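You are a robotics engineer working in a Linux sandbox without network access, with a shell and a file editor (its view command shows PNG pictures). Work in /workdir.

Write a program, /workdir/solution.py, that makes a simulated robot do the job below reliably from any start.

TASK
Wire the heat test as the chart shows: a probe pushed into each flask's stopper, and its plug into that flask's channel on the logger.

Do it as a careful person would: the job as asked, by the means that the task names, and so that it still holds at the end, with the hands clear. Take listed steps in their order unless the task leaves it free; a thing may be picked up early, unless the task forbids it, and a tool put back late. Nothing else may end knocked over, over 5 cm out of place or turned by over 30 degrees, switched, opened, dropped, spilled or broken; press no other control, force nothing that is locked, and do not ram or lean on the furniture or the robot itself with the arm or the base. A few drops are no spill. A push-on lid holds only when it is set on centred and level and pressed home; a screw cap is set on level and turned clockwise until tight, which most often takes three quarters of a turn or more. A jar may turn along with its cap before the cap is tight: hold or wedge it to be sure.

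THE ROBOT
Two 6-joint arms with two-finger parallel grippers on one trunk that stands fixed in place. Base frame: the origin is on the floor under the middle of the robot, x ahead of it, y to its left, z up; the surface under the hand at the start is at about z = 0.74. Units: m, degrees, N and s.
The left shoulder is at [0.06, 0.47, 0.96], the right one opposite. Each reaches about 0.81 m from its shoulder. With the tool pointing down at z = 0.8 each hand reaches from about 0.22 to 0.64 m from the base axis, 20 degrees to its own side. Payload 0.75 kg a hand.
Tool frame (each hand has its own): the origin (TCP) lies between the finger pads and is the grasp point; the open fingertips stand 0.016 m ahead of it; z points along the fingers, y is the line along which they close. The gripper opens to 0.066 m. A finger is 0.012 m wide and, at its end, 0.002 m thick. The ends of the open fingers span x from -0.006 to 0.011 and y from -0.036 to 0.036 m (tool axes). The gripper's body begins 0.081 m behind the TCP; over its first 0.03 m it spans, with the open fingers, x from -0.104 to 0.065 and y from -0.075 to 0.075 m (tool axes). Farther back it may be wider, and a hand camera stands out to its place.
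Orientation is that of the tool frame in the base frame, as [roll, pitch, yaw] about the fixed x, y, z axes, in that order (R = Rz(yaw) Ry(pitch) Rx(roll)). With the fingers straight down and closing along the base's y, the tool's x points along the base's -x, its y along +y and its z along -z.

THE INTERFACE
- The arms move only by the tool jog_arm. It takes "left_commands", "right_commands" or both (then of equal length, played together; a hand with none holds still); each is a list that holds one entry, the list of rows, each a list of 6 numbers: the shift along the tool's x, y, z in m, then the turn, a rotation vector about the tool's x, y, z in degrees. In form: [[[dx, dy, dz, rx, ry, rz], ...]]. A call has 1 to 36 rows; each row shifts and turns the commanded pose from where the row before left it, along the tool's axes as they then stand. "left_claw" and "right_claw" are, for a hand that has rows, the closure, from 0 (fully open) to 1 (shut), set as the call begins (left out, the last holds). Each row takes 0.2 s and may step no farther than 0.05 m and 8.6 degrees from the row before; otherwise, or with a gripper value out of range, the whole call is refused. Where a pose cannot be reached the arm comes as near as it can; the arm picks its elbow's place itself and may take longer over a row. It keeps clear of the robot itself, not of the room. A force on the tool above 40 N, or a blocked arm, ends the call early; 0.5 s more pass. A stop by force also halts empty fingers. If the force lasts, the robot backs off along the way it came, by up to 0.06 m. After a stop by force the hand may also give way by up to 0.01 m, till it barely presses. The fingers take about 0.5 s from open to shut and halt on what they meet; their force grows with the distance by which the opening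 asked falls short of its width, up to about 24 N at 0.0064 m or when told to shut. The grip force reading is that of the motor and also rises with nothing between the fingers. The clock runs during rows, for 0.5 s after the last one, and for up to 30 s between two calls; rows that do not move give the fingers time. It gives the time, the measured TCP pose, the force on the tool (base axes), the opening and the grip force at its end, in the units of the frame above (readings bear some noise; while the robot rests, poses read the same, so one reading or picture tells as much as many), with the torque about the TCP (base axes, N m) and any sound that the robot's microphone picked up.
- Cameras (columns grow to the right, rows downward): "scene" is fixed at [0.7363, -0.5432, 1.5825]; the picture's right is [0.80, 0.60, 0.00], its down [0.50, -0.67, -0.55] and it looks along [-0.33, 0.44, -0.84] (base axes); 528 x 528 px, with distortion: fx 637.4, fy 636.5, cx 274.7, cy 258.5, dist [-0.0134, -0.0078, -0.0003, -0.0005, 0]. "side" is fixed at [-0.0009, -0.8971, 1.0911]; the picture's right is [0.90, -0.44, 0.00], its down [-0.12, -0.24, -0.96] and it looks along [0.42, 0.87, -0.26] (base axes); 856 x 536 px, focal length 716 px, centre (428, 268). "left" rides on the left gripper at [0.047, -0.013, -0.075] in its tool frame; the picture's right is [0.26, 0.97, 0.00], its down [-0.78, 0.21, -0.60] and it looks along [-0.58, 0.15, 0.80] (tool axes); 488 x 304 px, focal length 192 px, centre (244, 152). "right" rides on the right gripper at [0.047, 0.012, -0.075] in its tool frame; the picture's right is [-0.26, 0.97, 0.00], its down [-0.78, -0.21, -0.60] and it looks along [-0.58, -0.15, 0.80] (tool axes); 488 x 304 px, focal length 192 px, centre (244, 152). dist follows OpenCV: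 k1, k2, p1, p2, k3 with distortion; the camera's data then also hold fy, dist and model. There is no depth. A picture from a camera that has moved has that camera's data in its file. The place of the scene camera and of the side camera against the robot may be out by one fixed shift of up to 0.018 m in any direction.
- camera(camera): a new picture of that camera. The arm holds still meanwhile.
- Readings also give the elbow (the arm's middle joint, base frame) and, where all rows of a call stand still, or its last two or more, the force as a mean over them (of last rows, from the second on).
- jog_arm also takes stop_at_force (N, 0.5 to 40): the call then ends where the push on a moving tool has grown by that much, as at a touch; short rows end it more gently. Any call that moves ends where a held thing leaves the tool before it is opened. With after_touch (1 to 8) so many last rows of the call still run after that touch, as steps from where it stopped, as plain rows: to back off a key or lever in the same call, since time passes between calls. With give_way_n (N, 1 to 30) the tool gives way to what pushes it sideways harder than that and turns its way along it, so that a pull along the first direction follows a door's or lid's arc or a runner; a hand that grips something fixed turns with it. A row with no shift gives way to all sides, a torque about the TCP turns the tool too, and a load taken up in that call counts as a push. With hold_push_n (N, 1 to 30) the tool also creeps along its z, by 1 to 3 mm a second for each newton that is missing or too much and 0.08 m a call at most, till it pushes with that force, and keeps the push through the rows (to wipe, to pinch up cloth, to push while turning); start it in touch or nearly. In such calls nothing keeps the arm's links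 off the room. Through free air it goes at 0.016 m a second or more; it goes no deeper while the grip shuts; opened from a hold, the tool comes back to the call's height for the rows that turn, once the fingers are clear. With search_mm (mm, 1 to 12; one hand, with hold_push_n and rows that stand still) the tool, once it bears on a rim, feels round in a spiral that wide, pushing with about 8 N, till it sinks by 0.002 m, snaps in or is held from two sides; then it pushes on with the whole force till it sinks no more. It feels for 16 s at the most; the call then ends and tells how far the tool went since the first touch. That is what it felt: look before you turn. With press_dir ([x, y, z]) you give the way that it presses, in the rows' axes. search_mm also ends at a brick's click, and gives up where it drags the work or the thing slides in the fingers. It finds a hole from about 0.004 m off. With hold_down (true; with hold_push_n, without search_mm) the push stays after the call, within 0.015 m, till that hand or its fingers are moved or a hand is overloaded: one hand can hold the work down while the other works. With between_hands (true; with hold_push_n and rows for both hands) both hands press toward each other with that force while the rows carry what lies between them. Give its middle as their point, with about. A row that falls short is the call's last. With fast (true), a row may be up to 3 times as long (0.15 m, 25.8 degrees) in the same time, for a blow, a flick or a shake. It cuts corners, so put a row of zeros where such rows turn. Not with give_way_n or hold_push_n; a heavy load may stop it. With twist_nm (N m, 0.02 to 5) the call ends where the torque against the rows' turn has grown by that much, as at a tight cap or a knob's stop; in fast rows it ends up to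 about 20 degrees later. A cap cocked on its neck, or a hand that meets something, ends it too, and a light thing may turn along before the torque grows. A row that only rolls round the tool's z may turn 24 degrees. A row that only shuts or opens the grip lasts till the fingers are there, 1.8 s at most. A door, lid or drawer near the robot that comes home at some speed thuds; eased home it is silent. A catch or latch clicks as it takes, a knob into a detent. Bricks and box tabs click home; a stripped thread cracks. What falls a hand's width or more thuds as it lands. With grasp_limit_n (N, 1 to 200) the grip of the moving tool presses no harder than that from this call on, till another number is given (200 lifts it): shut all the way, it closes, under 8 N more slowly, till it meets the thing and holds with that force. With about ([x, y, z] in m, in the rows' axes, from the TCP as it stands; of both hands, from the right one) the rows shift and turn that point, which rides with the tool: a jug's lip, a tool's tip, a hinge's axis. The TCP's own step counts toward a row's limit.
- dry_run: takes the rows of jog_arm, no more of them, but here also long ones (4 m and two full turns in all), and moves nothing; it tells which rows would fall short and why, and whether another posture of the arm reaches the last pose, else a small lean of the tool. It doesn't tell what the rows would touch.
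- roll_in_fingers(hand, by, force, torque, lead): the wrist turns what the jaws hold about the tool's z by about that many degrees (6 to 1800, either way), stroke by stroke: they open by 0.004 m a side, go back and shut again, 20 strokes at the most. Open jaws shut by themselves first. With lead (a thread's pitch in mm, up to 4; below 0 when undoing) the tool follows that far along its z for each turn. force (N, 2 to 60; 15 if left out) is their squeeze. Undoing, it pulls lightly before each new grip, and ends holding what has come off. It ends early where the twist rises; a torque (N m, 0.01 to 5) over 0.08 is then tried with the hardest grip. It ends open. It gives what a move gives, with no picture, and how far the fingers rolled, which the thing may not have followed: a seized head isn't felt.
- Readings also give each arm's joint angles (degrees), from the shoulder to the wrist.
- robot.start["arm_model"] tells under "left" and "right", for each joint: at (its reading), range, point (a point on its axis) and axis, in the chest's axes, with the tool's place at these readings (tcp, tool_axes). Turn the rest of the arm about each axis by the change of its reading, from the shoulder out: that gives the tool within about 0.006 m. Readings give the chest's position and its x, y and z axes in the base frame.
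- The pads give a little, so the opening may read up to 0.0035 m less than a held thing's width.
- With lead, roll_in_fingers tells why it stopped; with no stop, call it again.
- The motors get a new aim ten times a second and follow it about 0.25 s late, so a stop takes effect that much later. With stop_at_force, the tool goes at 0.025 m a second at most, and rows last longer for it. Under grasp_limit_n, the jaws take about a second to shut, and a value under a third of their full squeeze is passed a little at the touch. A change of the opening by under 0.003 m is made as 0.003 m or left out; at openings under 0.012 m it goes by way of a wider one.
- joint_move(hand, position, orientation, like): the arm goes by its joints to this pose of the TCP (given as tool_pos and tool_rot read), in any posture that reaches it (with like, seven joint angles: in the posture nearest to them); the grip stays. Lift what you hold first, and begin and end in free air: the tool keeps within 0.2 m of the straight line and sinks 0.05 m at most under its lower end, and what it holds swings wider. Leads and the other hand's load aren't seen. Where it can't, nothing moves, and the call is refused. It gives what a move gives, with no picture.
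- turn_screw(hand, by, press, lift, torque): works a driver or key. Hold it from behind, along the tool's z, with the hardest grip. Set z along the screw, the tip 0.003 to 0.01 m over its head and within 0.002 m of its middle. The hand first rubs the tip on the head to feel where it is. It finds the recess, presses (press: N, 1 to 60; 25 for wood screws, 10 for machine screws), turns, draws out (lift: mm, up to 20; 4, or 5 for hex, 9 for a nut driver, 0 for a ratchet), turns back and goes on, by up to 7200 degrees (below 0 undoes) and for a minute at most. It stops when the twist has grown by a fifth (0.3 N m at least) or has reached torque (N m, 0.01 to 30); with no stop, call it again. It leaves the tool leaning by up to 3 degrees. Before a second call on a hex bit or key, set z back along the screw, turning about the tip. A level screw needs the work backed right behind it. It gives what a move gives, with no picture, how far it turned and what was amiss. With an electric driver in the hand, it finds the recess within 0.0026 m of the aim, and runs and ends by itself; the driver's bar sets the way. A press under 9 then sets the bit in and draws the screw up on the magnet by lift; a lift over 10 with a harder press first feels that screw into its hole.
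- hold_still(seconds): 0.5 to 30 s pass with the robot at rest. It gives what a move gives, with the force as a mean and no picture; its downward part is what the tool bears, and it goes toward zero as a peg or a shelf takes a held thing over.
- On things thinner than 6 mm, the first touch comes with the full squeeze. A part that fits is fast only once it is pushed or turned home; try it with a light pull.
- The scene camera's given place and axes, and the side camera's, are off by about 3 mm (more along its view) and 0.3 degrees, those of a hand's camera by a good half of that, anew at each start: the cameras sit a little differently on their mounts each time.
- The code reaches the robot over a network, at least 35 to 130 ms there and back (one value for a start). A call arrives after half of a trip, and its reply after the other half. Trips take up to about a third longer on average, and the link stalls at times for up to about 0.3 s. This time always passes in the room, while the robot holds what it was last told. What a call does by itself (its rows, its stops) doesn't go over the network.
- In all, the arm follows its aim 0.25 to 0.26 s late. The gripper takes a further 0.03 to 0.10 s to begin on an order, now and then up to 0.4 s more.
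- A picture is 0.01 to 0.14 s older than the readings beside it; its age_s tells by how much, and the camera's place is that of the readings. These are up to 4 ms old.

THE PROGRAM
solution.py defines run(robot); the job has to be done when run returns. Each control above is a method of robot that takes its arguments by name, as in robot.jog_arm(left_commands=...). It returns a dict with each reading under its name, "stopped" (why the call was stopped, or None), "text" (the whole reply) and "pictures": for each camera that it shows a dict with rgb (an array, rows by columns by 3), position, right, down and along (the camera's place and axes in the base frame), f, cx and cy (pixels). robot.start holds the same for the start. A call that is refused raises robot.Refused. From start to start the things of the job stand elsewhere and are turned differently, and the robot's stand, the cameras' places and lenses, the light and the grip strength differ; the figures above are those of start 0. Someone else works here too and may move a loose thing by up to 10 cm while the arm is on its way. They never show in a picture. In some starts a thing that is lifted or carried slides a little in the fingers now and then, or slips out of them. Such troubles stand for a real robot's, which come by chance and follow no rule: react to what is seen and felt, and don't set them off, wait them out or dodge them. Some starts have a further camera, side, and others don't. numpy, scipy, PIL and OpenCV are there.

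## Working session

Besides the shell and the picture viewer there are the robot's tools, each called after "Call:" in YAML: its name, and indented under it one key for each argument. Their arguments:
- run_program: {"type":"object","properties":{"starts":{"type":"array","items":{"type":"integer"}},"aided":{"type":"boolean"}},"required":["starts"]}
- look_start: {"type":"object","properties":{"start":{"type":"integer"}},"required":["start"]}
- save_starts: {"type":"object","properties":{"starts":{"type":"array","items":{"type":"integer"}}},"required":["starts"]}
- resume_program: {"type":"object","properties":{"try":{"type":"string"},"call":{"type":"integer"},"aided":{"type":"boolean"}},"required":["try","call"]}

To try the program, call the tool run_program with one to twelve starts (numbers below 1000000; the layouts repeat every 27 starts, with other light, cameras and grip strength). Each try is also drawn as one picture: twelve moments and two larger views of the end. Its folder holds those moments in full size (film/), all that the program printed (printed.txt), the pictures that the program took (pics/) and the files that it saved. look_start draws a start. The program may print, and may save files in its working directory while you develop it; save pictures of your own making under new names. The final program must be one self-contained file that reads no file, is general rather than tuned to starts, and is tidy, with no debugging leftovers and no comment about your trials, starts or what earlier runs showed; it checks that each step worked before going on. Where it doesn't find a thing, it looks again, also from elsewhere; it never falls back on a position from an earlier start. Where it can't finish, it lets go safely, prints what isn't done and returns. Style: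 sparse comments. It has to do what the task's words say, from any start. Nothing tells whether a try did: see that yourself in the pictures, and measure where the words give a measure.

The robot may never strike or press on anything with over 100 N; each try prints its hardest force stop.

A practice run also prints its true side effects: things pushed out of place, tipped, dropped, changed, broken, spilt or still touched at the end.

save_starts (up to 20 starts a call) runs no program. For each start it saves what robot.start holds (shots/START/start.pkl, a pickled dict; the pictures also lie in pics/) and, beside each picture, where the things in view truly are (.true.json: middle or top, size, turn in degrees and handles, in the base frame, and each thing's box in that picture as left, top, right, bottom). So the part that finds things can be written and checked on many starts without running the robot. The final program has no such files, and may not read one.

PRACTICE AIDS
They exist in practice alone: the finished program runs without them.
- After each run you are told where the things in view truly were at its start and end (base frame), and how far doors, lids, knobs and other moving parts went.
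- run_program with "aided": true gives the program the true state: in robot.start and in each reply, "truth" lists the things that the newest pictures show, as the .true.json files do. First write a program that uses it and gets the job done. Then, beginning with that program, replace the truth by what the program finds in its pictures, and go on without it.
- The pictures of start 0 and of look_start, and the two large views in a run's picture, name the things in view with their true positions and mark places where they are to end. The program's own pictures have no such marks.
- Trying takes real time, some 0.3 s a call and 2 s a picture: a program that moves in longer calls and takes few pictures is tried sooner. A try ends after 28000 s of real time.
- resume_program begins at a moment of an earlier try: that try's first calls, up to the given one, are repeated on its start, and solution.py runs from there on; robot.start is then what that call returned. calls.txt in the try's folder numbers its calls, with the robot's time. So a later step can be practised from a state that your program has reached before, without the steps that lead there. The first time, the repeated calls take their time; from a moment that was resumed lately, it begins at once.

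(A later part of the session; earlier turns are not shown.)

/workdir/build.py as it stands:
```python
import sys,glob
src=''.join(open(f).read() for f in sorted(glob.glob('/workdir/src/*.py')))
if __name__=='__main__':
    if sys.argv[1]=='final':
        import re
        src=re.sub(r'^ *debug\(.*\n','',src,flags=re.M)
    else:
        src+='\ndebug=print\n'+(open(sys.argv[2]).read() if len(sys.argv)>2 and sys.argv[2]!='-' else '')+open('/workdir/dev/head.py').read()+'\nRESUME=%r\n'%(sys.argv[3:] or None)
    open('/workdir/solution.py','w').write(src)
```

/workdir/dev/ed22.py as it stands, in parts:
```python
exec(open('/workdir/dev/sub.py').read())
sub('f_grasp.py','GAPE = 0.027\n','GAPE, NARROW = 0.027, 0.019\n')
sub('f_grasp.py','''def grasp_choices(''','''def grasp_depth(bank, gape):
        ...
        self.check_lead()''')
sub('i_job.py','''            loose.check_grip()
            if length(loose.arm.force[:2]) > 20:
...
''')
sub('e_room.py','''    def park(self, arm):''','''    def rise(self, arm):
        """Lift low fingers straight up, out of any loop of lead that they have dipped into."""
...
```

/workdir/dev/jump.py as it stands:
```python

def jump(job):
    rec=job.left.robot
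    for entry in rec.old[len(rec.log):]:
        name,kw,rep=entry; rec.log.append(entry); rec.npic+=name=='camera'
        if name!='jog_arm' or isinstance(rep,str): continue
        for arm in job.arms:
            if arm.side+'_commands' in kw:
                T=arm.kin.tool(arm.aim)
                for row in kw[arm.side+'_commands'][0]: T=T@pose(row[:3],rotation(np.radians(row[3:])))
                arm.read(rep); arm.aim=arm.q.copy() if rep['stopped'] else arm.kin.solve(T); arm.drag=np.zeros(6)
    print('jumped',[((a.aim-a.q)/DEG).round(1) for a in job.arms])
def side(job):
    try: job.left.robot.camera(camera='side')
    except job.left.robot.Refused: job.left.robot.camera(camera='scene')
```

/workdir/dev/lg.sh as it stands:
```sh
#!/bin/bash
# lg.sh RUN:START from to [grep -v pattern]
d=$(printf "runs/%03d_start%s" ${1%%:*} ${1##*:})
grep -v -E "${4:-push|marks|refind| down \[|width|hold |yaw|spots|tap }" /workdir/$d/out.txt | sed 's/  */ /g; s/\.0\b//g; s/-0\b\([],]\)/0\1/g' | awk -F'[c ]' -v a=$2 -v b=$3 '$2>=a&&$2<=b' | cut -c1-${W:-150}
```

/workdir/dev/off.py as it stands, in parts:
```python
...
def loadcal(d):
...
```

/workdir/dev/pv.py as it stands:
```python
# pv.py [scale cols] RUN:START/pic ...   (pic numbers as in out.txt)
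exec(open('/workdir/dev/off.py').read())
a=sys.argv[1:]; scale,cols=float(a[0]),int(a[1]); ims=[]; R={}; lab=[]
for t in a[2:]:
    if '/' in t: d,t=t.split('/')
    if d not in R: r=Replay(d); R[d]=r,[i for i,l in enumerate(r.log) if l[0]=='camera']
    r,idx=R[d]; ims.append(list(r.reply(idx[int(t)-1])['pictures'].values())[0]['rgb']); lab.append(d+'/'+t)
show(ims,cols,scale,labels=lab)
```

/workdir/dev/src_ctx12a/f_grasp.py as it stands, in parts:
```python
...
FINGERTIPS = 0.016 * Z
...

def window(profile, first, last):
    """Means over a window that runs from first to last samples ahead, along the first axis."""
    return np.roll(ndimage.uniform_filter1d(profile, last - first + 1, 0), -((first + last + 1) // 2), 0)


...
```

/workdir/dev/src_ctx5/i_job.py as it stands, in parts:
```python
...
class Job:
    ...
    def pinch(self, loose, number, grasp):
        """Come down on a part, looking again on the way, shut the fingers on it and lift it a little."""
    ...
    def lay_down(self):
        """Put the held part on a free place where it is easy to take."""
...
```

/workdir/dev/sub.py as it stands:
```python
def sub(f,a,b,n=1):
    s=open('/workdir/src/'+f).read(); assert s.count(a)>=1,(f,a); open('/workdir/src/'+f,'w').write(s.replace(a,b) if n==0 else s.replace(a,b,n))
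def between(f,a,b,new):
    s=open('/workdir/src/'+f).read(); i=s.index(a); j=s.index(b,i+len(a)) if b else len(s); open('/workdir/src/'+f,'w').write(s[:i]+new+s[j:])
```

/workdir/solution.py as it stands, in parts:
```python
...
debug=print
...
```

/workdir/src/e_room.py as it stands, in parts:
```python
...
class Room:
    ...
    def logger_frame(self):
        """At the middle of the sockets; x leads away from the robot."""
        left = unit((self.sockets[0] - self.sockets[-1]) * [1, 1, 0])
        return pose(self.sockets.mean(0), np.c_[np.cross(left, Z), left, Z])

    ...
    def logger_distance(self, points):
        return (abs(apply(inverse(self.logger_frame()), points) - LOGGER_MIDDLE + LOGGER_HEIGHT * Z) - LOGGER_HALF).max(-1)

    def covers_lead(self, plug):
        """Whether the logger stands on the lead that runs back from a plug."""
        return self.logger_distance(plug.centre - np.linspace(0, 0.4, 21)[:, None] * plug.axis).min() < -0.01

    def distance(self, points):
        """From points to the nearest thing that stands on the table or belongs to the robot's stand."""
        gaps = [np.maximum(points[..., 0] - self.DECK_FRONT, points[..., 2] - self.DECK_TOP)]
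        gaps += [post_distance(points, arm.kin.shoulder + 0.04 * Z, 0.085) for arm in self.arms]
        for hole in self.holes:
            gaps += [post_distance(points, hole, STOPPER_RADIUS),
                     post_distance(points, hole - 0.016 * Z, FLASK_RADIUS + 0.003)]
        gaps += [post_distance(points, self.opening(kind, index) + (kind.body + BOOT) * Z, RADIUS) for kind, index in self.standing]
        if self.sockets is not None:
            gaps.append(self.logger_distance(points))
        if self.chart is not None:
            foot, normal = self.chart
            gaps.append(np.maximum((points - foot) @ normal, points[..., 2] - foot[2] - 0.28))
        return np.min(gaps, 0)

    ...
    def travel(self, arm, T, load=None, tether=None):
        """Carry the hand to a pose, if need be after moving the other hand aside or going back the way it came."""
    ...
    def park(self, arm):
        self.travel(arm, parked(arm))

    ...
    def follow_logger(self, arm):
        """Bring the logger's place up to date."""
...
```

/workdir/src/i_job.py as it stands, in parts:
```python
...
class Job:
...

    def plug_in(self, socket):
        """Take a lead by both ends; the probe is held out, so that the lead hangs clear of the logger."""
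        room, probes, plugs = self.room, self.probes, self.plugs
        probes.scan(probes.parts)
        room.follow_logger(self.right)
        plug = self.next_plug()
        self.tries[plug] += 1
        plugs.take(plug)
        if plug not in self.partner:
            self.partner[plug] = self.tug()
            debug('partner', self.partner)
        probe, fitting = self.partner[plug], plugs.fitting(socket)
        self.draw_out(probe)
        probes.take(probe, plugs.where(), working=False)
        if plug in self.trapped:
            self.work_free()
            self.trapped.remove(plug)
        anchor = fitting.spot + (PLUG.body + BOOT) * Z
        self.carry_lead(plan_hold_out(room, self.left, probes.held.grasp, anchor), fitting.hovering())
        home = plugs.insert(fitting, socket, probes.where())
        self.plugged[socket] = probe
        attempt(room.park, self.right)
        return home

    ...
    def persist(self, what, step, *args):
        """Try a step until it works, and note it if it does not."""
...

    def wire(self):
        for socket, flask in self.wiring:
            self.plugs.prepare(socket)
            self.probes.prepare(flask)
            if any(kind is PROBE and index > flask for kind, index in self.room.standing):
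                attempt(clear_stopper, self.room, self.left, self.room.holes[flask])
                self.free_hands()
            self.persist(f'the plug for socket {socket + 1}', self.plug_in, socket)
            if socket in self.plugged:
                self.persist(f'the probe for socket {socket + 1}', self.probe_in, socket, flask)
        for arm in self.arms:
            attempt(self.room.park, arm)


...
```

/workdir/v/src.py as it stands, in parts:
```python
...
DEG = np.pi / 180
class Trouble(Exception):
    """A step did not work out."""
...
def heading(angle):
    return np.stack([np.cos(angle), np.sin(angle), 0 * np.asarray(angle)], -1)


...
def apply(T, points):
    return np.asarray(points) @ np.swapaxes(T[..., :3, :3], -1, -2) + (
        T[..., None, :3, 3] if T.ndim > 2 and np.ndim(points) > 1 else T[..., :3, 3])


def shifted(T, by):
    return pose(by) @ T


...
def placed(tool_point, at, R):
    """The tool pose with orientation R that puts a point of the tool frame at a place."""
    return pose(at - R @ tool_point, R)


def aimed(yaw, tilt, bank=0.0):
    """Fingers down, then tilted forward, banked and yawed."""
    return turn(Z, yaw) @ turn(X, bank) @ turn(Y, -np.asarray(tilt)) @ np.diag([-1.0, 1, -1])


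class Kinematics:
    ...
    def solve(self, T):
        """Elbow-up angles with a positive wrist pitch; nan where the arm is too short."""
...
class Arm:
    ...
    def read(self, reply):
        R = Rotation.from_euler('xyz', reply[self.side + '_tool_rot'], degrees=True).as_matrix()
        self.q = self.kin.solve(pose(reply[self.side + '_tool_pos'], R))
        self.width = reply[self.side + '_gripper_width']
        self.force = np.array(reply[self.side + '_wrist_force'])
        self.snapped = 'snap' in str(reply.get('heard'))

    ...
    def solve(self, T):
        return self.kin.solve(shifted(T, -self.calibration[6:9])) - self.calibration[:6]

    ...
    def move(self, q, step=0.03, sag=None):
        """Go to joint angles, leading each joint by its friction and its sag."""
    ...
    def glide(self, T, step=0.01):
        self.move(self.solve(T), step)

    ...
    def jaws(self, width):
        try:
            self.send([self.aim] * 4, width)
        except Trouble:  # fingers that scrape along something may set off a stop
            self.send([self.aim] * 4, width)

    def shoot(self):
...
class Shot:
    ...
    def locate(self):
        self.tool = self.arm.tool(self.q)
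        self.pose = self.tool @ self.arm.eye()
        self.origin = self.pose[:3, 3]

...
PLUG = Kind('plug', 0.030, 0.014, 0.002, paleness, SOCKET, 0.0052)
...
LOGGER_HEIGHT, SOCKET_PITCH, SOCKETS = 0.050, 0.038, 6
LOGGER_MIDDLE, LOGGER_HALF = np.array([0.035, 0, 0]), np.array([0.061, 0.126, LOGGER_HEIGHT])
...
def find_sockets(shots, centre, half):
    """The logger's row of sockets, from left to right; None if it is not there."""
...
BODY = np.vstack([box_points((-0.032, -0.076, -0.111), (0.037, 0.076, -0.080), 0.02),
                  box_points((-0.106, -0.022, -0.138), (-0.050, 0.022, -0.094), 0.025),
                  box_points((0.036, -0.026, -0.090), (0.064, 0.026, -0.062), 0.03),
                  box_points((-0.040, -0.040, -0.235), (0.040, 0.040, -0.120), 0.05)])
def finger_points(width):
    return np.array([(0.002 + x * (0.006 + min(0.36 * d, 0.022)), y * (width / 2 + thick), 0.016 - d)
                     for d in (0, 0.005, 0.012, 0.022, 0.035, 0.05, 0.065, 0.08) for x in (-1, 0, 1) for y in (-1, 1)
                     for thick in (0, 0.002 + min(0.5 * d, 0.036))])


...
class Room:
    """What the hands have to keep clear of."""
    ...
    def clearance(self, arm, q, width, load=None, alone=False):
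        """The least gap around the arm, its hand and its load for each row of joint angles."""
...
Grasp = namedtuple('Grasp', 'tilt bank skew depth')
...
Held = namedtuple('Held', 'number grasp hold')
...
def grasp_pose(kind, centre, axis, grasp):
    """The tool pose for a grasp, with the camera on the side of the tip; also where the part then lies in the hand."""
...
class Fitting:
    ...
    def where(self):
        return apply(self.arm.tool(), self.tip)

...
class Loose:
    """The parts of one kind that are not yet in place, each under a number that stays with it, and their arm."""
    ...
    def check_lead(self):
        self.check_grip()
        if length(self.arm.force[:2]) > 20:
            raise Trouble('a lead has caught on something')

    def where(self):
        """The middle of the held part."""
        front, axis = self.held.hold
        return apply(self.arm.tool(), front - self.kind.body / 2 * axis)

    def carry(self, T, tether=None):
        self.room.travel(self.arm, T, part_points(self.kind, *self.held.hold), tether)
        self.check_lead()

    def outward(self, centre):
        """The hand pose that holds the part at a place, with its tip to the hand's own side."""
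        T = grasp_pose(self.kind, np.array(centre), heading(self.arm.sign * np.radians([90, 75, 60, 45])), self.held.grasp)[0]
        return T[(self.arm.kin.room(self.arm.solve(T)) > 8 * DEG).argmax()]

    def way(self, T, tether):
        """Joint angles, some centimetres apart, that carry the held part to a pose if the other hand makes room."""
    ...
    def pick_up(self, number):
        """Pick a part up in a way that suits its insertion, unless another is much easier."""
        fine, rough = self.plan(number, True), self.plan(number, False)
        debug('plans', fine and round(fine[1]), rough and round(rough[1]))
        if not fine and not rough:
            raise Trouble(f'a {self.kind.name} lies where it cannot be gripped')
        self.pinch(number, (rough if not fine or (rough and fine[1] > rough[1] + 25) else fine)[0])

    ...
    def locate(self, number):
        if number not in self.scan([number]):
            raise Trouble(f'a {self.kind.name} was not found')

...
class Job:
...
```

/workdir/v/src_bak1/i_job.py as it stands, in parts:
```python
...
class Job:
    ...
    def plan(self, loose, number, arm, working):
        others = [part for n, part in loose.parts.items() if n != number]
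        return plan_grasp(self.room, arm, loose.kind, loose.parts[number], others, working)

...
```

```bash
cd /workdir && cp dev/src_ctx12a/*.py src/ && cat > dev/ed23.py <<'E'
exec(open('/workdir/dev/sub.py').read())
sub('e_room.py','''    def distance(self, points):
        """From points to the nearest''','''    def covers_lead(self, plug):
        """Whether the logger stands on the lead that runs back from a plug."""
        return self.logger_distance(plug.centre - np.linspace(0, 0.2, 11)[:, None] * plug.axis).min() < -0.012

    def distance(self, points):
        """From points to the nearest''')
sub('f_grasp.py','''def window(profile, first, last):
''','''def plan_brace(room, arm):
    """A hand pose with the shut fingers against the logger's front, as far to its right as the arm reaches."""
    aside, yaw, tilt = (v.ravel() for v in np.meshgrid(
        np.arange(-0.06, 0.061, 0.005), np.radians([-50, -45, -40]), np.radians([48, 53, 58])))
    spots = np.c_[np.full(len(aside), LOGGER_MIDDLE[0] - LOGGER_HALF[0] - 0.002), aside, np.full(len(aside), -0.018)]
    R = np.array([aimed(*angles) for angles in zip(yaw, tilt)])
    T = placed(FINGERTIPS, apply(room.logger_frame(), spots), R)
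    ok = np.flatnonzero(arm.kin.room(arm.solve(T)) > 3 * DEG)
    if not len(ok):
        raise Trouble('the logger is out of reach')
    debug('brace', aside[ok].min())
    return T[ok[aside[ok].argmin()]]


def window(profile, first, last):
''')
sub('i_job.py','''    def plug_in(self, socket):
''','''    def free_lead(self, plug):
        """Draw a lead out from under the logger while the left hand holds the logger back."""
        room, left, plugs = self.room, self.left, self.plugs
        room.follow_logger(self.right)
        plugs.locate(plug)
        plugs.pick_up(plug)
        logger, brace = room.logger_frame(), plan_brace(room, left)
        before = shifted(brace, -0.035 * logger[:3, 0])
        left.jaws(0)
        room.travel(left, before)
        left.glide(brace)
        debug('braced', peek(self), left.force)
        for front in (0.08, 0.12, 0.16, 0.2, 0.24):
            x, y, z = apply(logger, [-front, -0.17, -0.02])
            plugs.carry(plugs.outward([max(x, 0.25), y, z]))
            debug('drawn', peek(self), plugs.where(), left.force, self.right.force)
        left.glide(before)
        room.park(left)
        plugs.lay_down()
        return True

    def plug_in(self, socket):
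''')
sub('i_job.py','''    def wire(self):
''','''    def wire(self):
        for number, plug in list(self.plugs.parts.items()):
            if plug.score and self.room.covers_lead(plug):
                self.persist('the lead under the logger', self.free_lead, number)
''')
E
python3 dev/ed23.py && cat > dev/e11.py <<'E'

def peek(job):
    job.left.robot.camera(camera='scene')
CAP=240
E
python3 build.py dev dev/e11.py 043_start113 56 && python3 -c "import solution"
```

```text
(no output)
```

Call:
resume_program:
  try: "043_start113"
  call: 56

```text
start 113: the program ran to its end; ended at 345 s after 103 calls; force stops 1, the hardest at 50 N; side effects: none; picture: runs/045_start113/film.png
truly, at the start (base frame, m): probe lead middle [0.262, 0.08, 0.743]; temperature probe middle [0.262, 0.424, 0.747], turned 0.0 degrees; logger plug middle [0.257, -0.243, 0.747], turned 180.0 degrees; probe lead middle [0.284, -0.027, 0.743]; temperature probe middle [0.301, 0.305, 0.747], turned -3.0 degrees; logger plug middle [0.266, -0.337, 0.747], turned 177.0 degrees; probe lead middle [0.361, 0.045, 0.743]; temperature probe middle [0.361, 0.389, 0.747], turned 0.0 degrees; logger plug middle [0.359, -0.278, 0.747], turned 180.0 degrees; probe lead middle [0.402, 0.071, 0.743]; temperature probe middle [0.4, 0.403, 0.747], turned 0.0 degrees; logger plug middle [0.399, -0.24, 0.747], turned 180.0 degrees; probe lead middle [0.485, -0.004, 0.742]; temperature probe middle [0.459, 0.339, 0.747], turned 4.0 degrees; logger plug middle [0.502, -0.327, 0.747], turned -176.0 degrees; temperature logger middle [0.542, -0.136, 0.765], turned -99.0 degrees
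truly, at the end (base frame, m): probe lead middle [0.262, 0.08, 0.743]; temperature probe middle [0.262, 0.424, 0.747], turned 0.0 degrees; logger plug middle [0.257, -0.243, 0.747], turned 180.0 degrees; probe lead middle [0.284, -0.027, 0.743]; temperature probe middle [0.301, 0.305, 0.747], turned -3.0 degrees; logger plug middle [0.267, -0.337, 0.748], turned 177.0 degrees; probe lead middle [0.349, 0.038, 0.742]; temperature probe middle [0.362, 0.382, 0.748], turned 174.0 degrees; logger plug middle [0.354, -0.284, 0.748], turned -174.0 degrees; probe lead middle [0.376, 0.047, 0.745]; temperature probe middle [0.421, 0.371, 0.748], turned 177.0 degrees; logger plug middle [0.419, -0.234, 0.748], turned 45.0 degrees; probe lead middle [0.383, -0.013, 0.743]; temperature probe middle [0.359, 0.288, 0.748], turned -173.0 degrees; logger plug middle [0.278, -0.152, 0.751], turned 21.0 degrees; test flask middle [0.545, 0.087, 0.839], turned -92.0 degrees
[c96 p36] Trying again with the lead under the logger: the left arm was stopped (stopped in row 32 (left hand): the force on the t
[c150 p46] Trying again with the lead under the logger: the left arm was held back.
[c153 p46] Going on although no free way for the right hand.
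[c153 p46] Going on although no free way for the right hand.
[c153 p46] Going on although no free way for the right hand.
[c156 p46] Trying again with the lead under the logger: no free way for the right hand.
[c156 p46] Trying again with the lead under the logger: no free way for the right hand.
[c156 p46] Trying again with the lead under the logger: no free way for the right hand.
[c156 p46] Trying again with the lead
```

```bash
cd /workdir && W=170 dev/lg.sh 45:113 57 270 | cut -c1-200| head -50; cat dev/calls.py; python3 dev/calls.py 45:113 70 97 | cut -c1-170
```

```text
[c58 p27] logger 0.88 [0. 0.] 0
[c60 p28] scan plug 1 looks; {0: [0, 0], 1: [0, -1], 2: [0, 0], 3: [-1, 0], 4: [-1, 0]} 5
[c60 p28] plans None 6
[c60 p28] == grasp plug 4 [ 0.4975 -0.3297] [ 0.04 -1. ] [20. 0. 0.]
[c74 p30] brace -0.020000000000000018
[c80 p31] braced None [-5.1 10.2 3.3]
[c86 p32] drawn None [ 0.3987 -0.2936 0.774 ] [0.4 0.1 2.6] [-0.6 -0.9 3.4]
[c88 p33] drawn None [ 0.3635 -0.2797 0.7705] [0.4 0.1 2.6] [ 7. 4.6 -3.6]
[c90 p34] drawn None [ 0.3246 -0.2766 0.7716] [0.4 0.1 2.6] [ 4.7 4.4 -4.1]
[c92 p35] drawn None [ 0.2822 -0.2682 0.7704] [0.4 0.1 2.6] [ 5.6 6.6 -4.4]
[c94 p36] drawn None [ 0.2506 -0.2651 0.7723] [0.4 0.1 2.6] [ 8.1 6.8 -3.8]
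[c96 p36] Trying again with the lead under the logger: the left arm was stopped (stopped in row 32 (left hand): the force on the tool passed its limit at 50 N (the readin
[c97 p36] lay plug 4 [ 0.4 -0.38] [ 0.26 -0.97] True
[c110 p37] logger 0.79 [-52. 10.] -24
[c112 p38] scan plug 1 looks; {0: [-4, -9], 1: [0, 0], 2: [0, -1], 3: [25, -14], 4: [5, 0]} 5
[c112 p38] plans 4 6
[c112 p38] == grasp plug 4 [ 0.4048 -0.3799] [ 0.33 -0.95] [43. 0. 0.]
[c126 p40] brace -0.06
[c132 p41] braced None [-2. 8.1 2.6]
[c138 p42] drawn None [ 0.3008 -0.1975 0.7716] [ 4.3 -1.4 1.6] [-3.5 -5.9 2.6]
[c140 p43] drawn None [ 0.2733 -0.1776 0.7688] [ 4.3 -1.4 1.6] [-0.3 -5.6 1.4]
[c142 p44] drawn None [ 0.2592 -0.1619 0.7683] [ 4.3 -1.4 1.6] [-0.2 -8.7 0.8]
[c144 p45] drawn None [ 0.2633 -0.1441 0.7676] [ 4.3 -1.4 1.6] [-0.7 -7.9 1.3]
[c146 p46] drawn None [ 0.265 -0.1239 0.7677] [ 4.3 -1.4 1.6] [-1.1 -9.8 2.5]
[c150 p46] Trying again with the lead under the logger: the left arm was held back.
[c151 p46] lay plug 4 [ 0.3 -0.38] [-0.26 -0.97] True
[c153 p46] Going on although no free way for the right hand.
[c153 p46] lay plug 4 [ 0.46 -0.4 ] [ 0.87 -0.5 ] True
[c153 p46] Going on although no free way for the right hand.
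[c153 p46] lay plug 4 [ 0.38 -0.38] [ 0.71 -0.71] True
[c153 p46] Going on although no free way for the right hand.
[c156 p46] Trying again with the lead under the logger: no free way for the right hand.
[c156 p46] Trying again with the lead under the logger: no free way for the right hand.
[c156 p46] Trying again with the lead under the logger: no free way for the right hand.
[c156 p46] Trying again with the lead under the logger: no free way for the right hand.
[c156 p46] Trying again with the lead under the logger: no free way for the right hand.
[c156 p46] Trying again with the lead under the logger: no free way for the right hand.
[c156 p46] tilts plug [43, 46, 40]
[c156 p46] tilts probe [43, 46, 40]
[c158 p46] Trying again with the plug for socket 1: no free way for the left hand.
[c158 p46] Trying again with the plug for socket 1: no free way for the left hand.
[c158 p46] Trying again with the plug for socket 1: no free way for the left hand.
[c158 p46] Trying again with the plug for socket 1: no free way for the left hand.
[c158 p46] Trying again with the plug for socket 1: no free way for the left hand.
[c158 p46] Trying again with the plug for socket 1: no free way for the left hand.
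[c158 p46] Trying again with the plug for socket 1: no free way for the left hand.
[c158 p46] Trying again with the plug for socket 1: no free way for the left hand.
[c158 p46] tilts plug [43, 46, 40]
[c158 p46] tilts probe [43, 46, 40]
[c158 p46] Trying again with the plug for socket 2: no free way for the left hand.
# calls.py RUN:START from to
exec(open('/workdir/dev/off.py').read())
r=Replay(sys.argv[1])
for i in range(int(sys.argv[2])-1,int(sys.argv[3])):
    name,kw,rep=r.log[i]
    if isinstance(rep,str): print(i+1,name,rep); continue
    if 'left_tool_pos' not in rep: print(i+1,name,kw); continue
    side='left' if any(k.startswith('left') for k in kw) or kw.get('camera')=='left' else 'right'
    n=len(kw.get(side+'_commands',[[]])[0])
    print(i+1,name[:3],side[0],n,kw.get(side+'_claw','') and round(kw[side+'_claw'],2),round(rep['clock']),'L',np.round(rep['left_tool_pos'],3).tolist(),np.round(rep['left_wrist_force']).astype(int).tolist(),round(rep['left_gripper_width']*1e3,1),'R',np.round(rep['right_tool_pos'],3).tolist(),np.round(rep['right_wrist_force']).astype(int).tolist(),round(rep['right_gripper_width']*1e3,1),rep.get('heard') or '',rep['stopped'] or '')
70 jog r 1  117 L [0.298, 0.421, 1.081] [0, 0, 0] 66.0 R [0.498, -0.324, 0.756] [7, 3, -3] 27.0  
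71 jog r 1  118 L [0.298, 0.421, 1.081] [0, -1, 1] 66.0 R [0.497, -0.324, 0.755] [7, 3, -3] 27.0  
72 jog r 1  119 L [0.298, 0.421, 1.081] [0, -1, 0] 66.0 R [0.497, -0.323, 0.756] [7, 4, -3] 27.0  
73 jog r 4 1.0 120 L [0.298, 0.421, 1.081] [0, 0, -1] 66.0 R [0.496, -0.323, 0.756] [8, 4, 0] 12.8  
74 jog r 3  122 L [0.298, 0.421, 1.081] [0, 0, 0] 66.0 R [0.494, -0.317, 0.775] [7, 5, -6] 12.8  
75 jog l 4 1.0 123 L [0.298, 0.421, 1.081] [3, 0, 3] 0.0 R [0.494, -0.317, 0.775] [5, 6, -6] 12.8  
76 jog l 2  124 L [0.297, 0.423, 1.119] [-4, 0, -4] 0.0 R [0.494, -0.317, 0.775] [5, 4, -6] 12.8  
77 jog l 25  130 L [0.429, -0.139, 0.87] [-4, 7, 2] 0.0 R [0.493, -0.317, 0.776] [5, 5, -5] 12.8  
78 jog l 3  131 L [0.432, -0.134, 0.777] [0, 0, 3] 0.0 R [0.493, -0.317, 0.776] [4, 3, -6] 12.8  
79 jog l 5  133 L [0.465, -0.138, 0.776] [-5, 10, 3] 0.0 R [0.493, -0.317, 0.777] [4, 4, -6] 12.8  
80 camera {'camera': 'scene'}
81 jog l 3  137 L [0.466, -0.138, 0.855] [7, -12, -4] 0.0 R [0.493, -0.316, 0.777] [3, 5, -5] 12.8  
82 jog l 23  142 L [0.298, 0.424, 1.12] [3, -2, 2] 0.0 R [0.493, -0.316, 0.778] [3, 4, -5] 12.7  
83 jog l 2  143 L [0.301, 0.425, 1.081] [0, 0, 3] 0.0 R [0.493, -0.316, 0.778] [2, 3, -4] 12.7  
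84 jog r 6  145 L [0.301, 0.424, 1.08] [0, 0, 3] 0.0 R [0.397, -0.279, 0.817] [7, 6, -8] 12.8  
85 jog r 3  146 L [0.301, 0.424, 1.08] [0, 1, 2] 0.0 R [0.398, -0.287, 0.783] [-1, -1, 3] 12.8  
86 camera {'camera': 'scene'}
87 jog r 2  147 L [0.301, 0.424, 1.08] [0, 0, 2] 0.0 R [0.362, -0.273, 0.78] [7, 5, -4] 12.8  
88 camera {'camera': 'scene'}
89 jog r 2  148 L [0.301, 0.424, 1.079] [0, 1, 2] 0.0 R [0.323, -0.27, 0.781] [5, 4, -4] 12.8  
90 camera {'camera': 'scene'}
91 jog r 3  150 L [0.301, 0.424, 1.079] [0, 0, 1] 0.0 R [0.28, -0.261, 0.78] [6, 7, -4] 13.0  
92 camera {'camera': 'scene'}
93 jog r 2  151 L [0.301, 0.424, 1.079] [0, 1, 1] 0.0 R [0.248, -0.258, 0.782] [8, 7, -4] 13.0  
94 camera {'camera': 'scene'}
95 jog l 36  159 L [0.491, 0.286, 1.015] [-5, 3, -1] 0.0 R [0.244, -0.259, 0.781] [5, 4, -4] 12.8  
96 jog l 36  166 L [0.559, 0.1, 0.936] [0, 1, 0] 0.0 R [0.245, -0.26, 0.782] [1, 0, 0] 12.8  stopped in row 32 (left hand): the force on the tool passed its limit at 50 N
97 jog l 4 0.59 167 L [0.564, 0.107, 0.937] [1, 0, 2] 26.4 R [0.245, -0.26, 0.782] [1, -1, 0] 12.8  
```

```bash
cd /workdir && cat > dev/ed24.py <<'E'
exec(open('/workdir/dev/sub.py').read())
between('i_job.py','    def free_lead(self, plug):','    def plug_in(self, socket):','''    def free_lead(self, plug):
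        """Draw a lead out from under the logger while the left hand holds the logger back."""
        room, left, plugs = self.room, self.left, self.plugs
        room.follow_logger(self.right)
        plugs.locate(plug)
        if room.covers_lead(plugs.parts[plug]):
            plugs.pick_up(plug)
            logger, brace = room.logger_frame(), plan_brace(room, left)
            start, end = (apply(logger, [-front, -0.22, -0.02]) for front in (0.02, min(0.24, logger[0, 3] - 0.28)))
            plugs.carry(plugs.outward(start))
            left.jaws(0)
            room.travel(left, shifted(brace, -0.03 * logger[:3, 0]))
            left.glide(brace)
            debug('braced', peek(self), left.force)
            for q in plugs.way(plugs.outward(end), None):
                self.right.move(q, 0.012)
                debug('drawn', peek(self), plugs.where(), left.force, self.right.force)
                plugs.check_lead()
            left.glide(shifted(brace, -0.03 * logger[:3, 0]))
            room.park(left)
            plugs.lay_down()
        return True

''')
E
cat dev/sub.py; python3 dev/ed24.py && grep -n "def plug_in" src/i_job.py && python3 build.py dev dev/e11.py 043_start113 56 && python3 -c "import solution" && cat > dev/t72.py <<'E'
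exec(open('/workdir/dev/off.py').read())
debug=lambda *a:None
r,arms,shots=loadcal('43:113'); shots=shots[:26]; room=Room(arms)
room.sockets=find_sockets(shots, np.array([0.52, -0.08, room.table + LOGGER_HEIGHT]), (0.17, 0.42))
L,R=arms; logger=room.logger_frame(); B=plan_brace(room,L); L.q=L.solve(B)
cloud=apply(B,np.vstack([BODY,finger_points(0)]))
for tilt in (0,20,43):
    pl=Loose(room,PLUG,R); g=Grasp(tilt*DEG,0,0,0.005); pl.held=Held(0,g,grasp_pose(PLUG,Z,X,g)[1]); row=[]
    for f in (0.02,0.08,0.14,0.2,0.226):
        T=pl.outward(apply(logger,[-f,-0.22,-0.02])); q=R.solve(T)
        row.append('%3.0f/%3.0f/%3.0f'%(KDTree(cloud).query(apply(T,BODY))[0].min()*1e3,room.clearance(R,q[None],0.013)[0]*1e3,R.kin.room(q)/DEG))
    print(tilt,row)
E
python3 dev/t72.py
```

```text
def sub(f,a,b,n=1):
    s=open('/workdir/src/'+f).read(); assert s.count(a)>=1,(f,a); open('/workdir/src/'+f,'w').write(s.replace(a,b) if n==0 else s.replace(a,b,n))
def between(f,a,b,new):
    s=open('/workdir/src/'+f).read(); i=s.index(a); j=s.index(b,i+len(a)) if b else len(s); open('/workdir/src/'+f,'w').write(s[:i]+new+s[j:])
171:    def plug_in(self, socket):
0 [' 96/ 29/ 36', ' 80/ 33/ 30', ' 74/ 33/ 25', '102/ 26/ 20', '119/ 24/ 19']
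20 [' 67/-15/ 36', ' 42/ -7/ 42', ' 41/ 10/ 41', ' 77/ 18/ 39', ' 97/ 11/ 38']
43 [' 11/-72/ 25', ' 11/-58/ 31', ' 22/-18/ 35', ' 57/ 18/ 38', ' 76/ -8/ 39']
```

```bash
cd /workdir && cat > dev/ed25.py <<'E'
exec(open('/workdir/dev/sub.py').read())
sub('i_job.py','''        if room.covers_lead(plugs.parts[plug]):
            plugs.pick_up(plug)
''','''        plan = plugs.plan(plug, False)
        if plan and room.covers_lead(plugs.parts[plug]):
            plugs.pinch(plug, plan[0])
''')
E
python3 dev/ed25.py && python3 build.py dev dev/e11.py 043_start113 56 && python3 -c "import solution"
```

```text
(no output)
```

Call:
resume_program:
  try: "043_start113"
  call: 56

```text
start 113: the program ran to its end; ended at 330 s after 184 calls; force stops 0; side effects: heat lead probe is still touched; picture: runs/046_start113/film.png
truly, at the start (base frame, m): probe lead middle [0.262, 0.08, 0.743]; temperature probe middle [0.262, 0.424, 0.747], turned 0.0 degrees; logger plug middle [0.257, -0.243, 0.747], turned 180.0 degrees; probe lead middle [0.284, -0.027, 0.743]; temperature probe middle [0.301, 0.305, 0.747], turned -3.0 degrees; logger plug middle [0.266, -0.337, 0.747], turned 177.0 degrees; probe lead middle [0.361, 0.045, 0.743]; temperature probe middle [0.361, 0.389, 0.747], turned 0.0 degrees; logger plug middle [0.359, -0.278, 0.747], turned 180.0 degrees; probe lead middle [0.402, 0.071, 0.743]; temperature probe middle [0.4, 0.403, 0.747], turned 0.0 degrees; logger plug middle [0.399, -0.24, 0.747], turned 180.0 degrees; probe lead middle [0.485, -0.004, 0.742]; temperature probe middle [0.459, 0.339, 0.747], turned 4.0 degrees; logger plug middle [0.502, -0.327, 0.747], turned -176.0 degrees; temperature logger middle [0.542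, -0.136, 0.765], turned -99.0 degrees
truly, at the end (base frame, m): probe lead middle [0.262, 0.08, 0.743]; temperature probe middle [0.262, 0.424, 0.747], turned 0.0 degrees; logger plug middle [0.257, -0.243, 0.747], turned 180.0 degrees; probe lead middle [0.284, -0.033, 0.742]; temperature probe middle [0.3, 0.299, 0.748], turned 172.0 degrees; logger plug middle [0.276, -0.344, 0.748], turned -1.0 degrees; probe lead middle [0.355, 0.048, 0.742]; temperature probe middle [0.365, 0.39, 0.748], turned -2.0 degrees; logger plug middle [0.291, -0.261, 0.748], turned -25.0 degrees; probe lead middle [0.524, 0.151, 0.874]; temperature probe middle [0.545, 0.283, 0.962], turned -9.0 degrees; logger plug middle [0.525, -0.053, 0.804], turned -152.0 degrees; probe lead middle [0.462, -0.119, 0.744]; temperature probe middle [0.493, 0.219, 0.748], turned 0.0 degrees; logger plug middle [0.361, -0.409, 0.748], turned -177.0 degrees; test flask middle [0.545, 0.284, 0.839], turned -90.0 degrees
[c85 p35] Trying again with the lead under the logger: a plug has slipped out.
[c240 p61] Traceback (most recent call last):
```

```bash
cd /workdir && W=170 dev/lg.sh 46:113 57 270 | cut -c1-150| head -30; python3 dev/calls.py 46:113 74 86 | cut -c1-170;  python3 dev/pv.py 1 3 46:113/31 32 33 34 35 36
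```

```text
[c58 p27] logger 0.88 [0. 0.] 0
[c60 p28] scan plug 1 looks; {0: [0, 0], 1: [0, -1], 2: [0, 0], 3: [-1, 0], 4: [-1, 1]} 5
[c60 p28] == grasp plug 4 [ 0.4975 -0.3293] [ 0.04 -1. ] [20. 0. 0.]
[c70 p30] brace -0.020000000000000018
[c77 p31] braced None [-5. 9.2 3.8]
[c79 p32] drawn None [ 0.4056 -0.3148 0.7702] [-5. 9.2 3.8] [10.1 4.1 -5.2]
[c81 p33] drawn None [ 0.3577 -0.3019 0.7737] [-5. 9.2 3.8] [ 8.4 3.8 -3.9]
[c83 p34] drawn None [ 0.3053 -0.3014 0.7747] [-5. 9.2 3.8] [ 8.1 3.4 -2.2]
[c85 p35] drawn None [ 0.2565 -0.3108 0.7748] [-5. 9.2 3.8] [ 7.8 5.7 -4. ]
[c85 p35] Trying again with the lead under the logger: a plug has slipped out.
[c95 p36] logger 0.8 [-12. -20.] -8
[c99 p38] scan plug 2 looks; {0: [-68, 17], 1: [10, -7], 2: [0, 0], 3: [-22, 11], 4: [-139, -83]} 5
[c99 p38] tilts plug [43, 46, 40]
[c99 p38] tilts probe [43, 46, 40]
[c108 p41] scan probe 3 looks; {0: [-1, -7], 1: [0, -1], 2: [3, 1], 3: [3, 0], 4: [32, -122]} 5
[c110 p42] logger 0.85 [2. 0.] 0
[c112 p43] scan plug 1 looks; {0: [0, 0], 1: [0, 1], 2: [0, 0], 3: [1, 0], 4: [0, 0]} 5
[c112 p43] plans 24 8
[c112 p43] == grasp plug 3 [ 0.3734 -0.229 ] [-0.48 -0.88] [43. -8. 6.]
[c131 p47] scan probe 2 looks; {0: [0, 0], 1: [-1, 1], 2: [0, 0], 3: [0, -21], 4: [0, 0]} 5
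[c131 p47] partner {3: 3}
[c133 p48] pin 0.2 2.9 2.87
[c135 p49] scan probe 1 looks; {0: [0, 0], 1: [1, 0], 2: [0, 0], 3: [0, 0], 4: [0, 0]} 5
[c135 p49] plans 4 6
[c135 p49] == grasp probe 3 [0.402 0.3609] [-0.01 1. ] [43. 0. 0.]
[c148 p51] carry plug [ 0.4 -0.22 0.82] 0.59 [ 2.2 2.8 -2.5]
[c149 p51] carry plug [ 0.44 -0.19 0.84] 0.56 [ 4.9 5.6 -3.1]
[c150 p51] carry plug [ 0.46 -0.15 0.87] 0.52 [ 4. 5.6 -2. ]
[c151 p51] carry probe [0.4 0.36 0.81] 0.52 [ 5.7 -3.1 -4. ]
[c152 p51] carry probe [0.41 0.38 0.86] 0.53 [-0.1 0.9 -3.5]
74 jog l 25  128 L [0.433, -0.136, 0.869] [-3, 7, 1] 0.0 R [0.453, -0.338, 0.781] [4, 4, -4] 12.8  
75 jog l 3  129 L [0.435, -0.138, 0.785] [-2, 2, 3] 0.0 R [0.453, -0.338, 0.782] [3, 3, -2] 12.8  
76 jog l 4  130 L [0.461, -0.142, 0.778] [-5, 9, 4] 0.0 R [0.452, -0.338, 0.782] [3, 3, -4] 12.8  
77 camera {'camera': 'scene'}
78 jog r 6  132 L [0.46, -0.143, 0.778] [-6, 9, 3] 0.0 R [0.405, -0.309, 0.78] [10, 4, -5] 12.8  
79 camera {'camera': 'scene'}
80 jog r 5  134 L [0.446, -0.151, 0.776] [-9, 10, 4] 0.0 R [0.356, -0.296, 0.783] [8, 4, -4] 13.1  
81 camera {'camera': 'scene'}
82 jog r 5  136 L [0.438, -0.155, 0.775] [-9, 8, 4] 0.0 R [0.304, -0.295, 0.784] [8, 3, -2] 13.1  
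83 camera {'camera': 'scene'}
84 jog r 5  137 L [0.432, -0.159, 0.775] [-8, 6, 2] 0.0 R [0.254, -0.304, 0.784] [8, 6, -4] 10.0  
85 camera {'camera': 'scene'}
86 jog l 4 0.59 138 L [0.439, -0.155, 0.775] [1, -4, 0] 26.9 R [0.248, -0.305, 0.783] [0, 0, 0] 0.0  stopped in row 1 (right hand): the held thing left the tool; the comm
```

View /workdir/v/a.png

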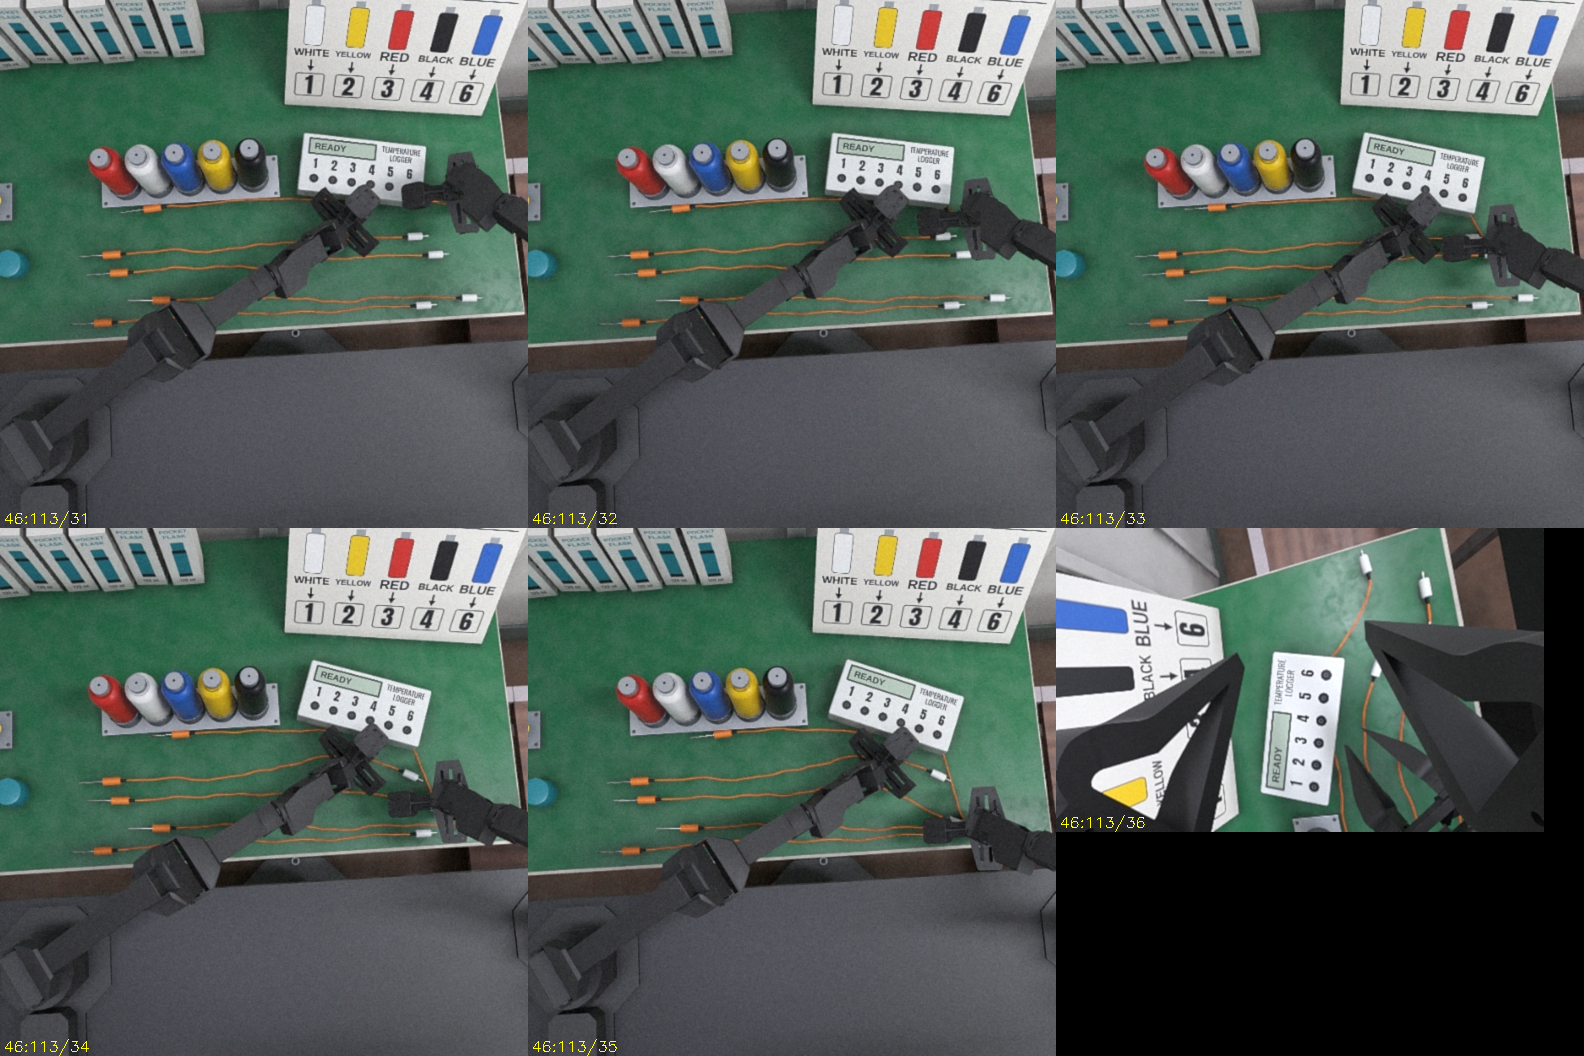

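```bash
cd /workdir && cat > dev/e13_body.py <<'E'
def wire(self):
    jump(self)
    room,R,L=self.room,self.right,self.left
    room.follow_logger(R)
    room.park(L)
    lg=room.logger_frame(); corner=apply(lg,[-0.026,-0.126,-0.048]); print('corner',corner)
    R.jaws(R.OPENING)
    for yaw,tilt,back,up in ((35,50,0.05,0.02),(60,50,0.05,0.02),(10,50,0.05,0.02)):
        T=placed(FINGERTIPS,corner-back*heading(yaw*DEG)+up*Z,aimed(yaw*DEG,tilt*DEG))
        print(R.kin.room(R.solve(T))/DEG,room.clearance(R,R.solve(T)[None],0.066))
        try: room.travel(R,T); R.shoot()
        except Trouble as t: print(t)
    for yaw,tilt in ((-120,-50),(-150,-50)):
        T=placed(FINGERTIPS,corner+0.08*heading(yaw*DEG)+0.03*Z,aimed(yaw*DEG,tilt*DEG))
        print(R.kin.room(R.solve(T))/DEG)
    side(self)
Job.wire=wire
CAP=900
E
cat dev/jump.py dev/e13_body.py > dev/e13.py; python3 build.py dev dev/e13.py 046_start113 99; python3 -c "import solution"
```

```text
(no output)
```

Call:
resume_program:
  try: "046_start113"
  call: 99

```text
start 113: the program ran to its end; ended at 224 s after 13 calls; force stops 0; side effects: none; picture: runs/047_start113/film.png
truly, at the start (base frame, m): probe lead middle [0.262, 0.08, 0.743]; temperature probe middle [0.262, 0.424, 0.747], turned 0.0 degrees; logger plug middle [0.257, -0.243, 0.747], turned 180.0 degrees; probe lead middle [0.284, -0.027, 0.743]; temperature probe middle [0.301, 0.305, 0.747], turned -3.0 degrees; logger plug middle [0.266, -0.337, 0.747], turned 177.0 degrees; probe lead middle [0.361, 0.045, 0.743]; temperature probe middle [0.361, 0.389, 0.747], turned 0.0 degrees; logger plug middle [0.359, -0.278, 0.747], turned 180.0 degrees; probe lead middle [0.402, 0.071, 0.743]; temperature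 probe middle [0.4, 0.403, 0.747], turned 0.0 degrees; logger plug middle [0.399, -0.24, 0.747], turned 180.0 degrees; probe lead middle [0.485, -0.004, 0.742]; temperature probe middle [0.459, 0.339, 0.747], turned 4.0 degrees; logger plug middle [0.502, -0.327, 0.747], turned -176.0 degrees; temperature logger middle [0.542, -0.136, 0.765], turned -99.0 degrees
truly, at the end (base frame, m): probe lead middle [0.262, 0.08, 0.743]; temperature probe middle [0.262, 0.424, 0.747], turned 0.0 degrees; logger plug middle [0.257, -0.243, 0.747], turned 180.0 degrees; probe lead middle [0.284, -0.033, 0.742]; temperature probe middle [0.3, 0.299, 0.748], turned 172.0 degrees; logger plug middle [0.276, -0.344, 0.748], turned -1.0 degrees; probe lead middle [0.355, 0.048, 0.742]; temperature probe middle [0.365, 0.39, 0.748], turned -2.0 degrees; logger plug middle [0.291, -0.261, 0.748], turned -25.0 degrees; probe lead middle [0.408, 0.073, 0.742]; temperature probe middle [0.403, 0.403, 0.748], turned 179.0 degrees; logger plug middle [0.376, -0.228, 0.748], turned 151.0 degrees; probe lead middle [0.461, -0.118, 0.744]; temperature probe middle [0.493, 0.219, 0.748], turned 0.0 degrees; logger plug middle [0.362, -0.409, 0.748], turned -175.0 degrees; temperature logger middle [0.527, -0.154, 0.765], turned -108.0 degrees
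[c112 p42] All leads are wired as the chart shows.
```

```bash
cd /workdir && tail -8 runs/047_start113/out.txt; python3 dev/pv.py 1.7 2 47:113/39 40 41 42
```

```text
[c103 p39] corner [ 0.4302 -0.2592  0.7424]
[c104 p39] -3.23070347585913 [0.0234]
[c105 p39] no free way for the right hand
[c105 p39] 10.818943716242474 [0.0234]
[c107 p40] 1.65284895737229 [0.0234]
[c111 p41] 36.078721344028274
[c111 p41] -7.657575664113111
[c112 p42] All leads are wired as the chart shows.
```

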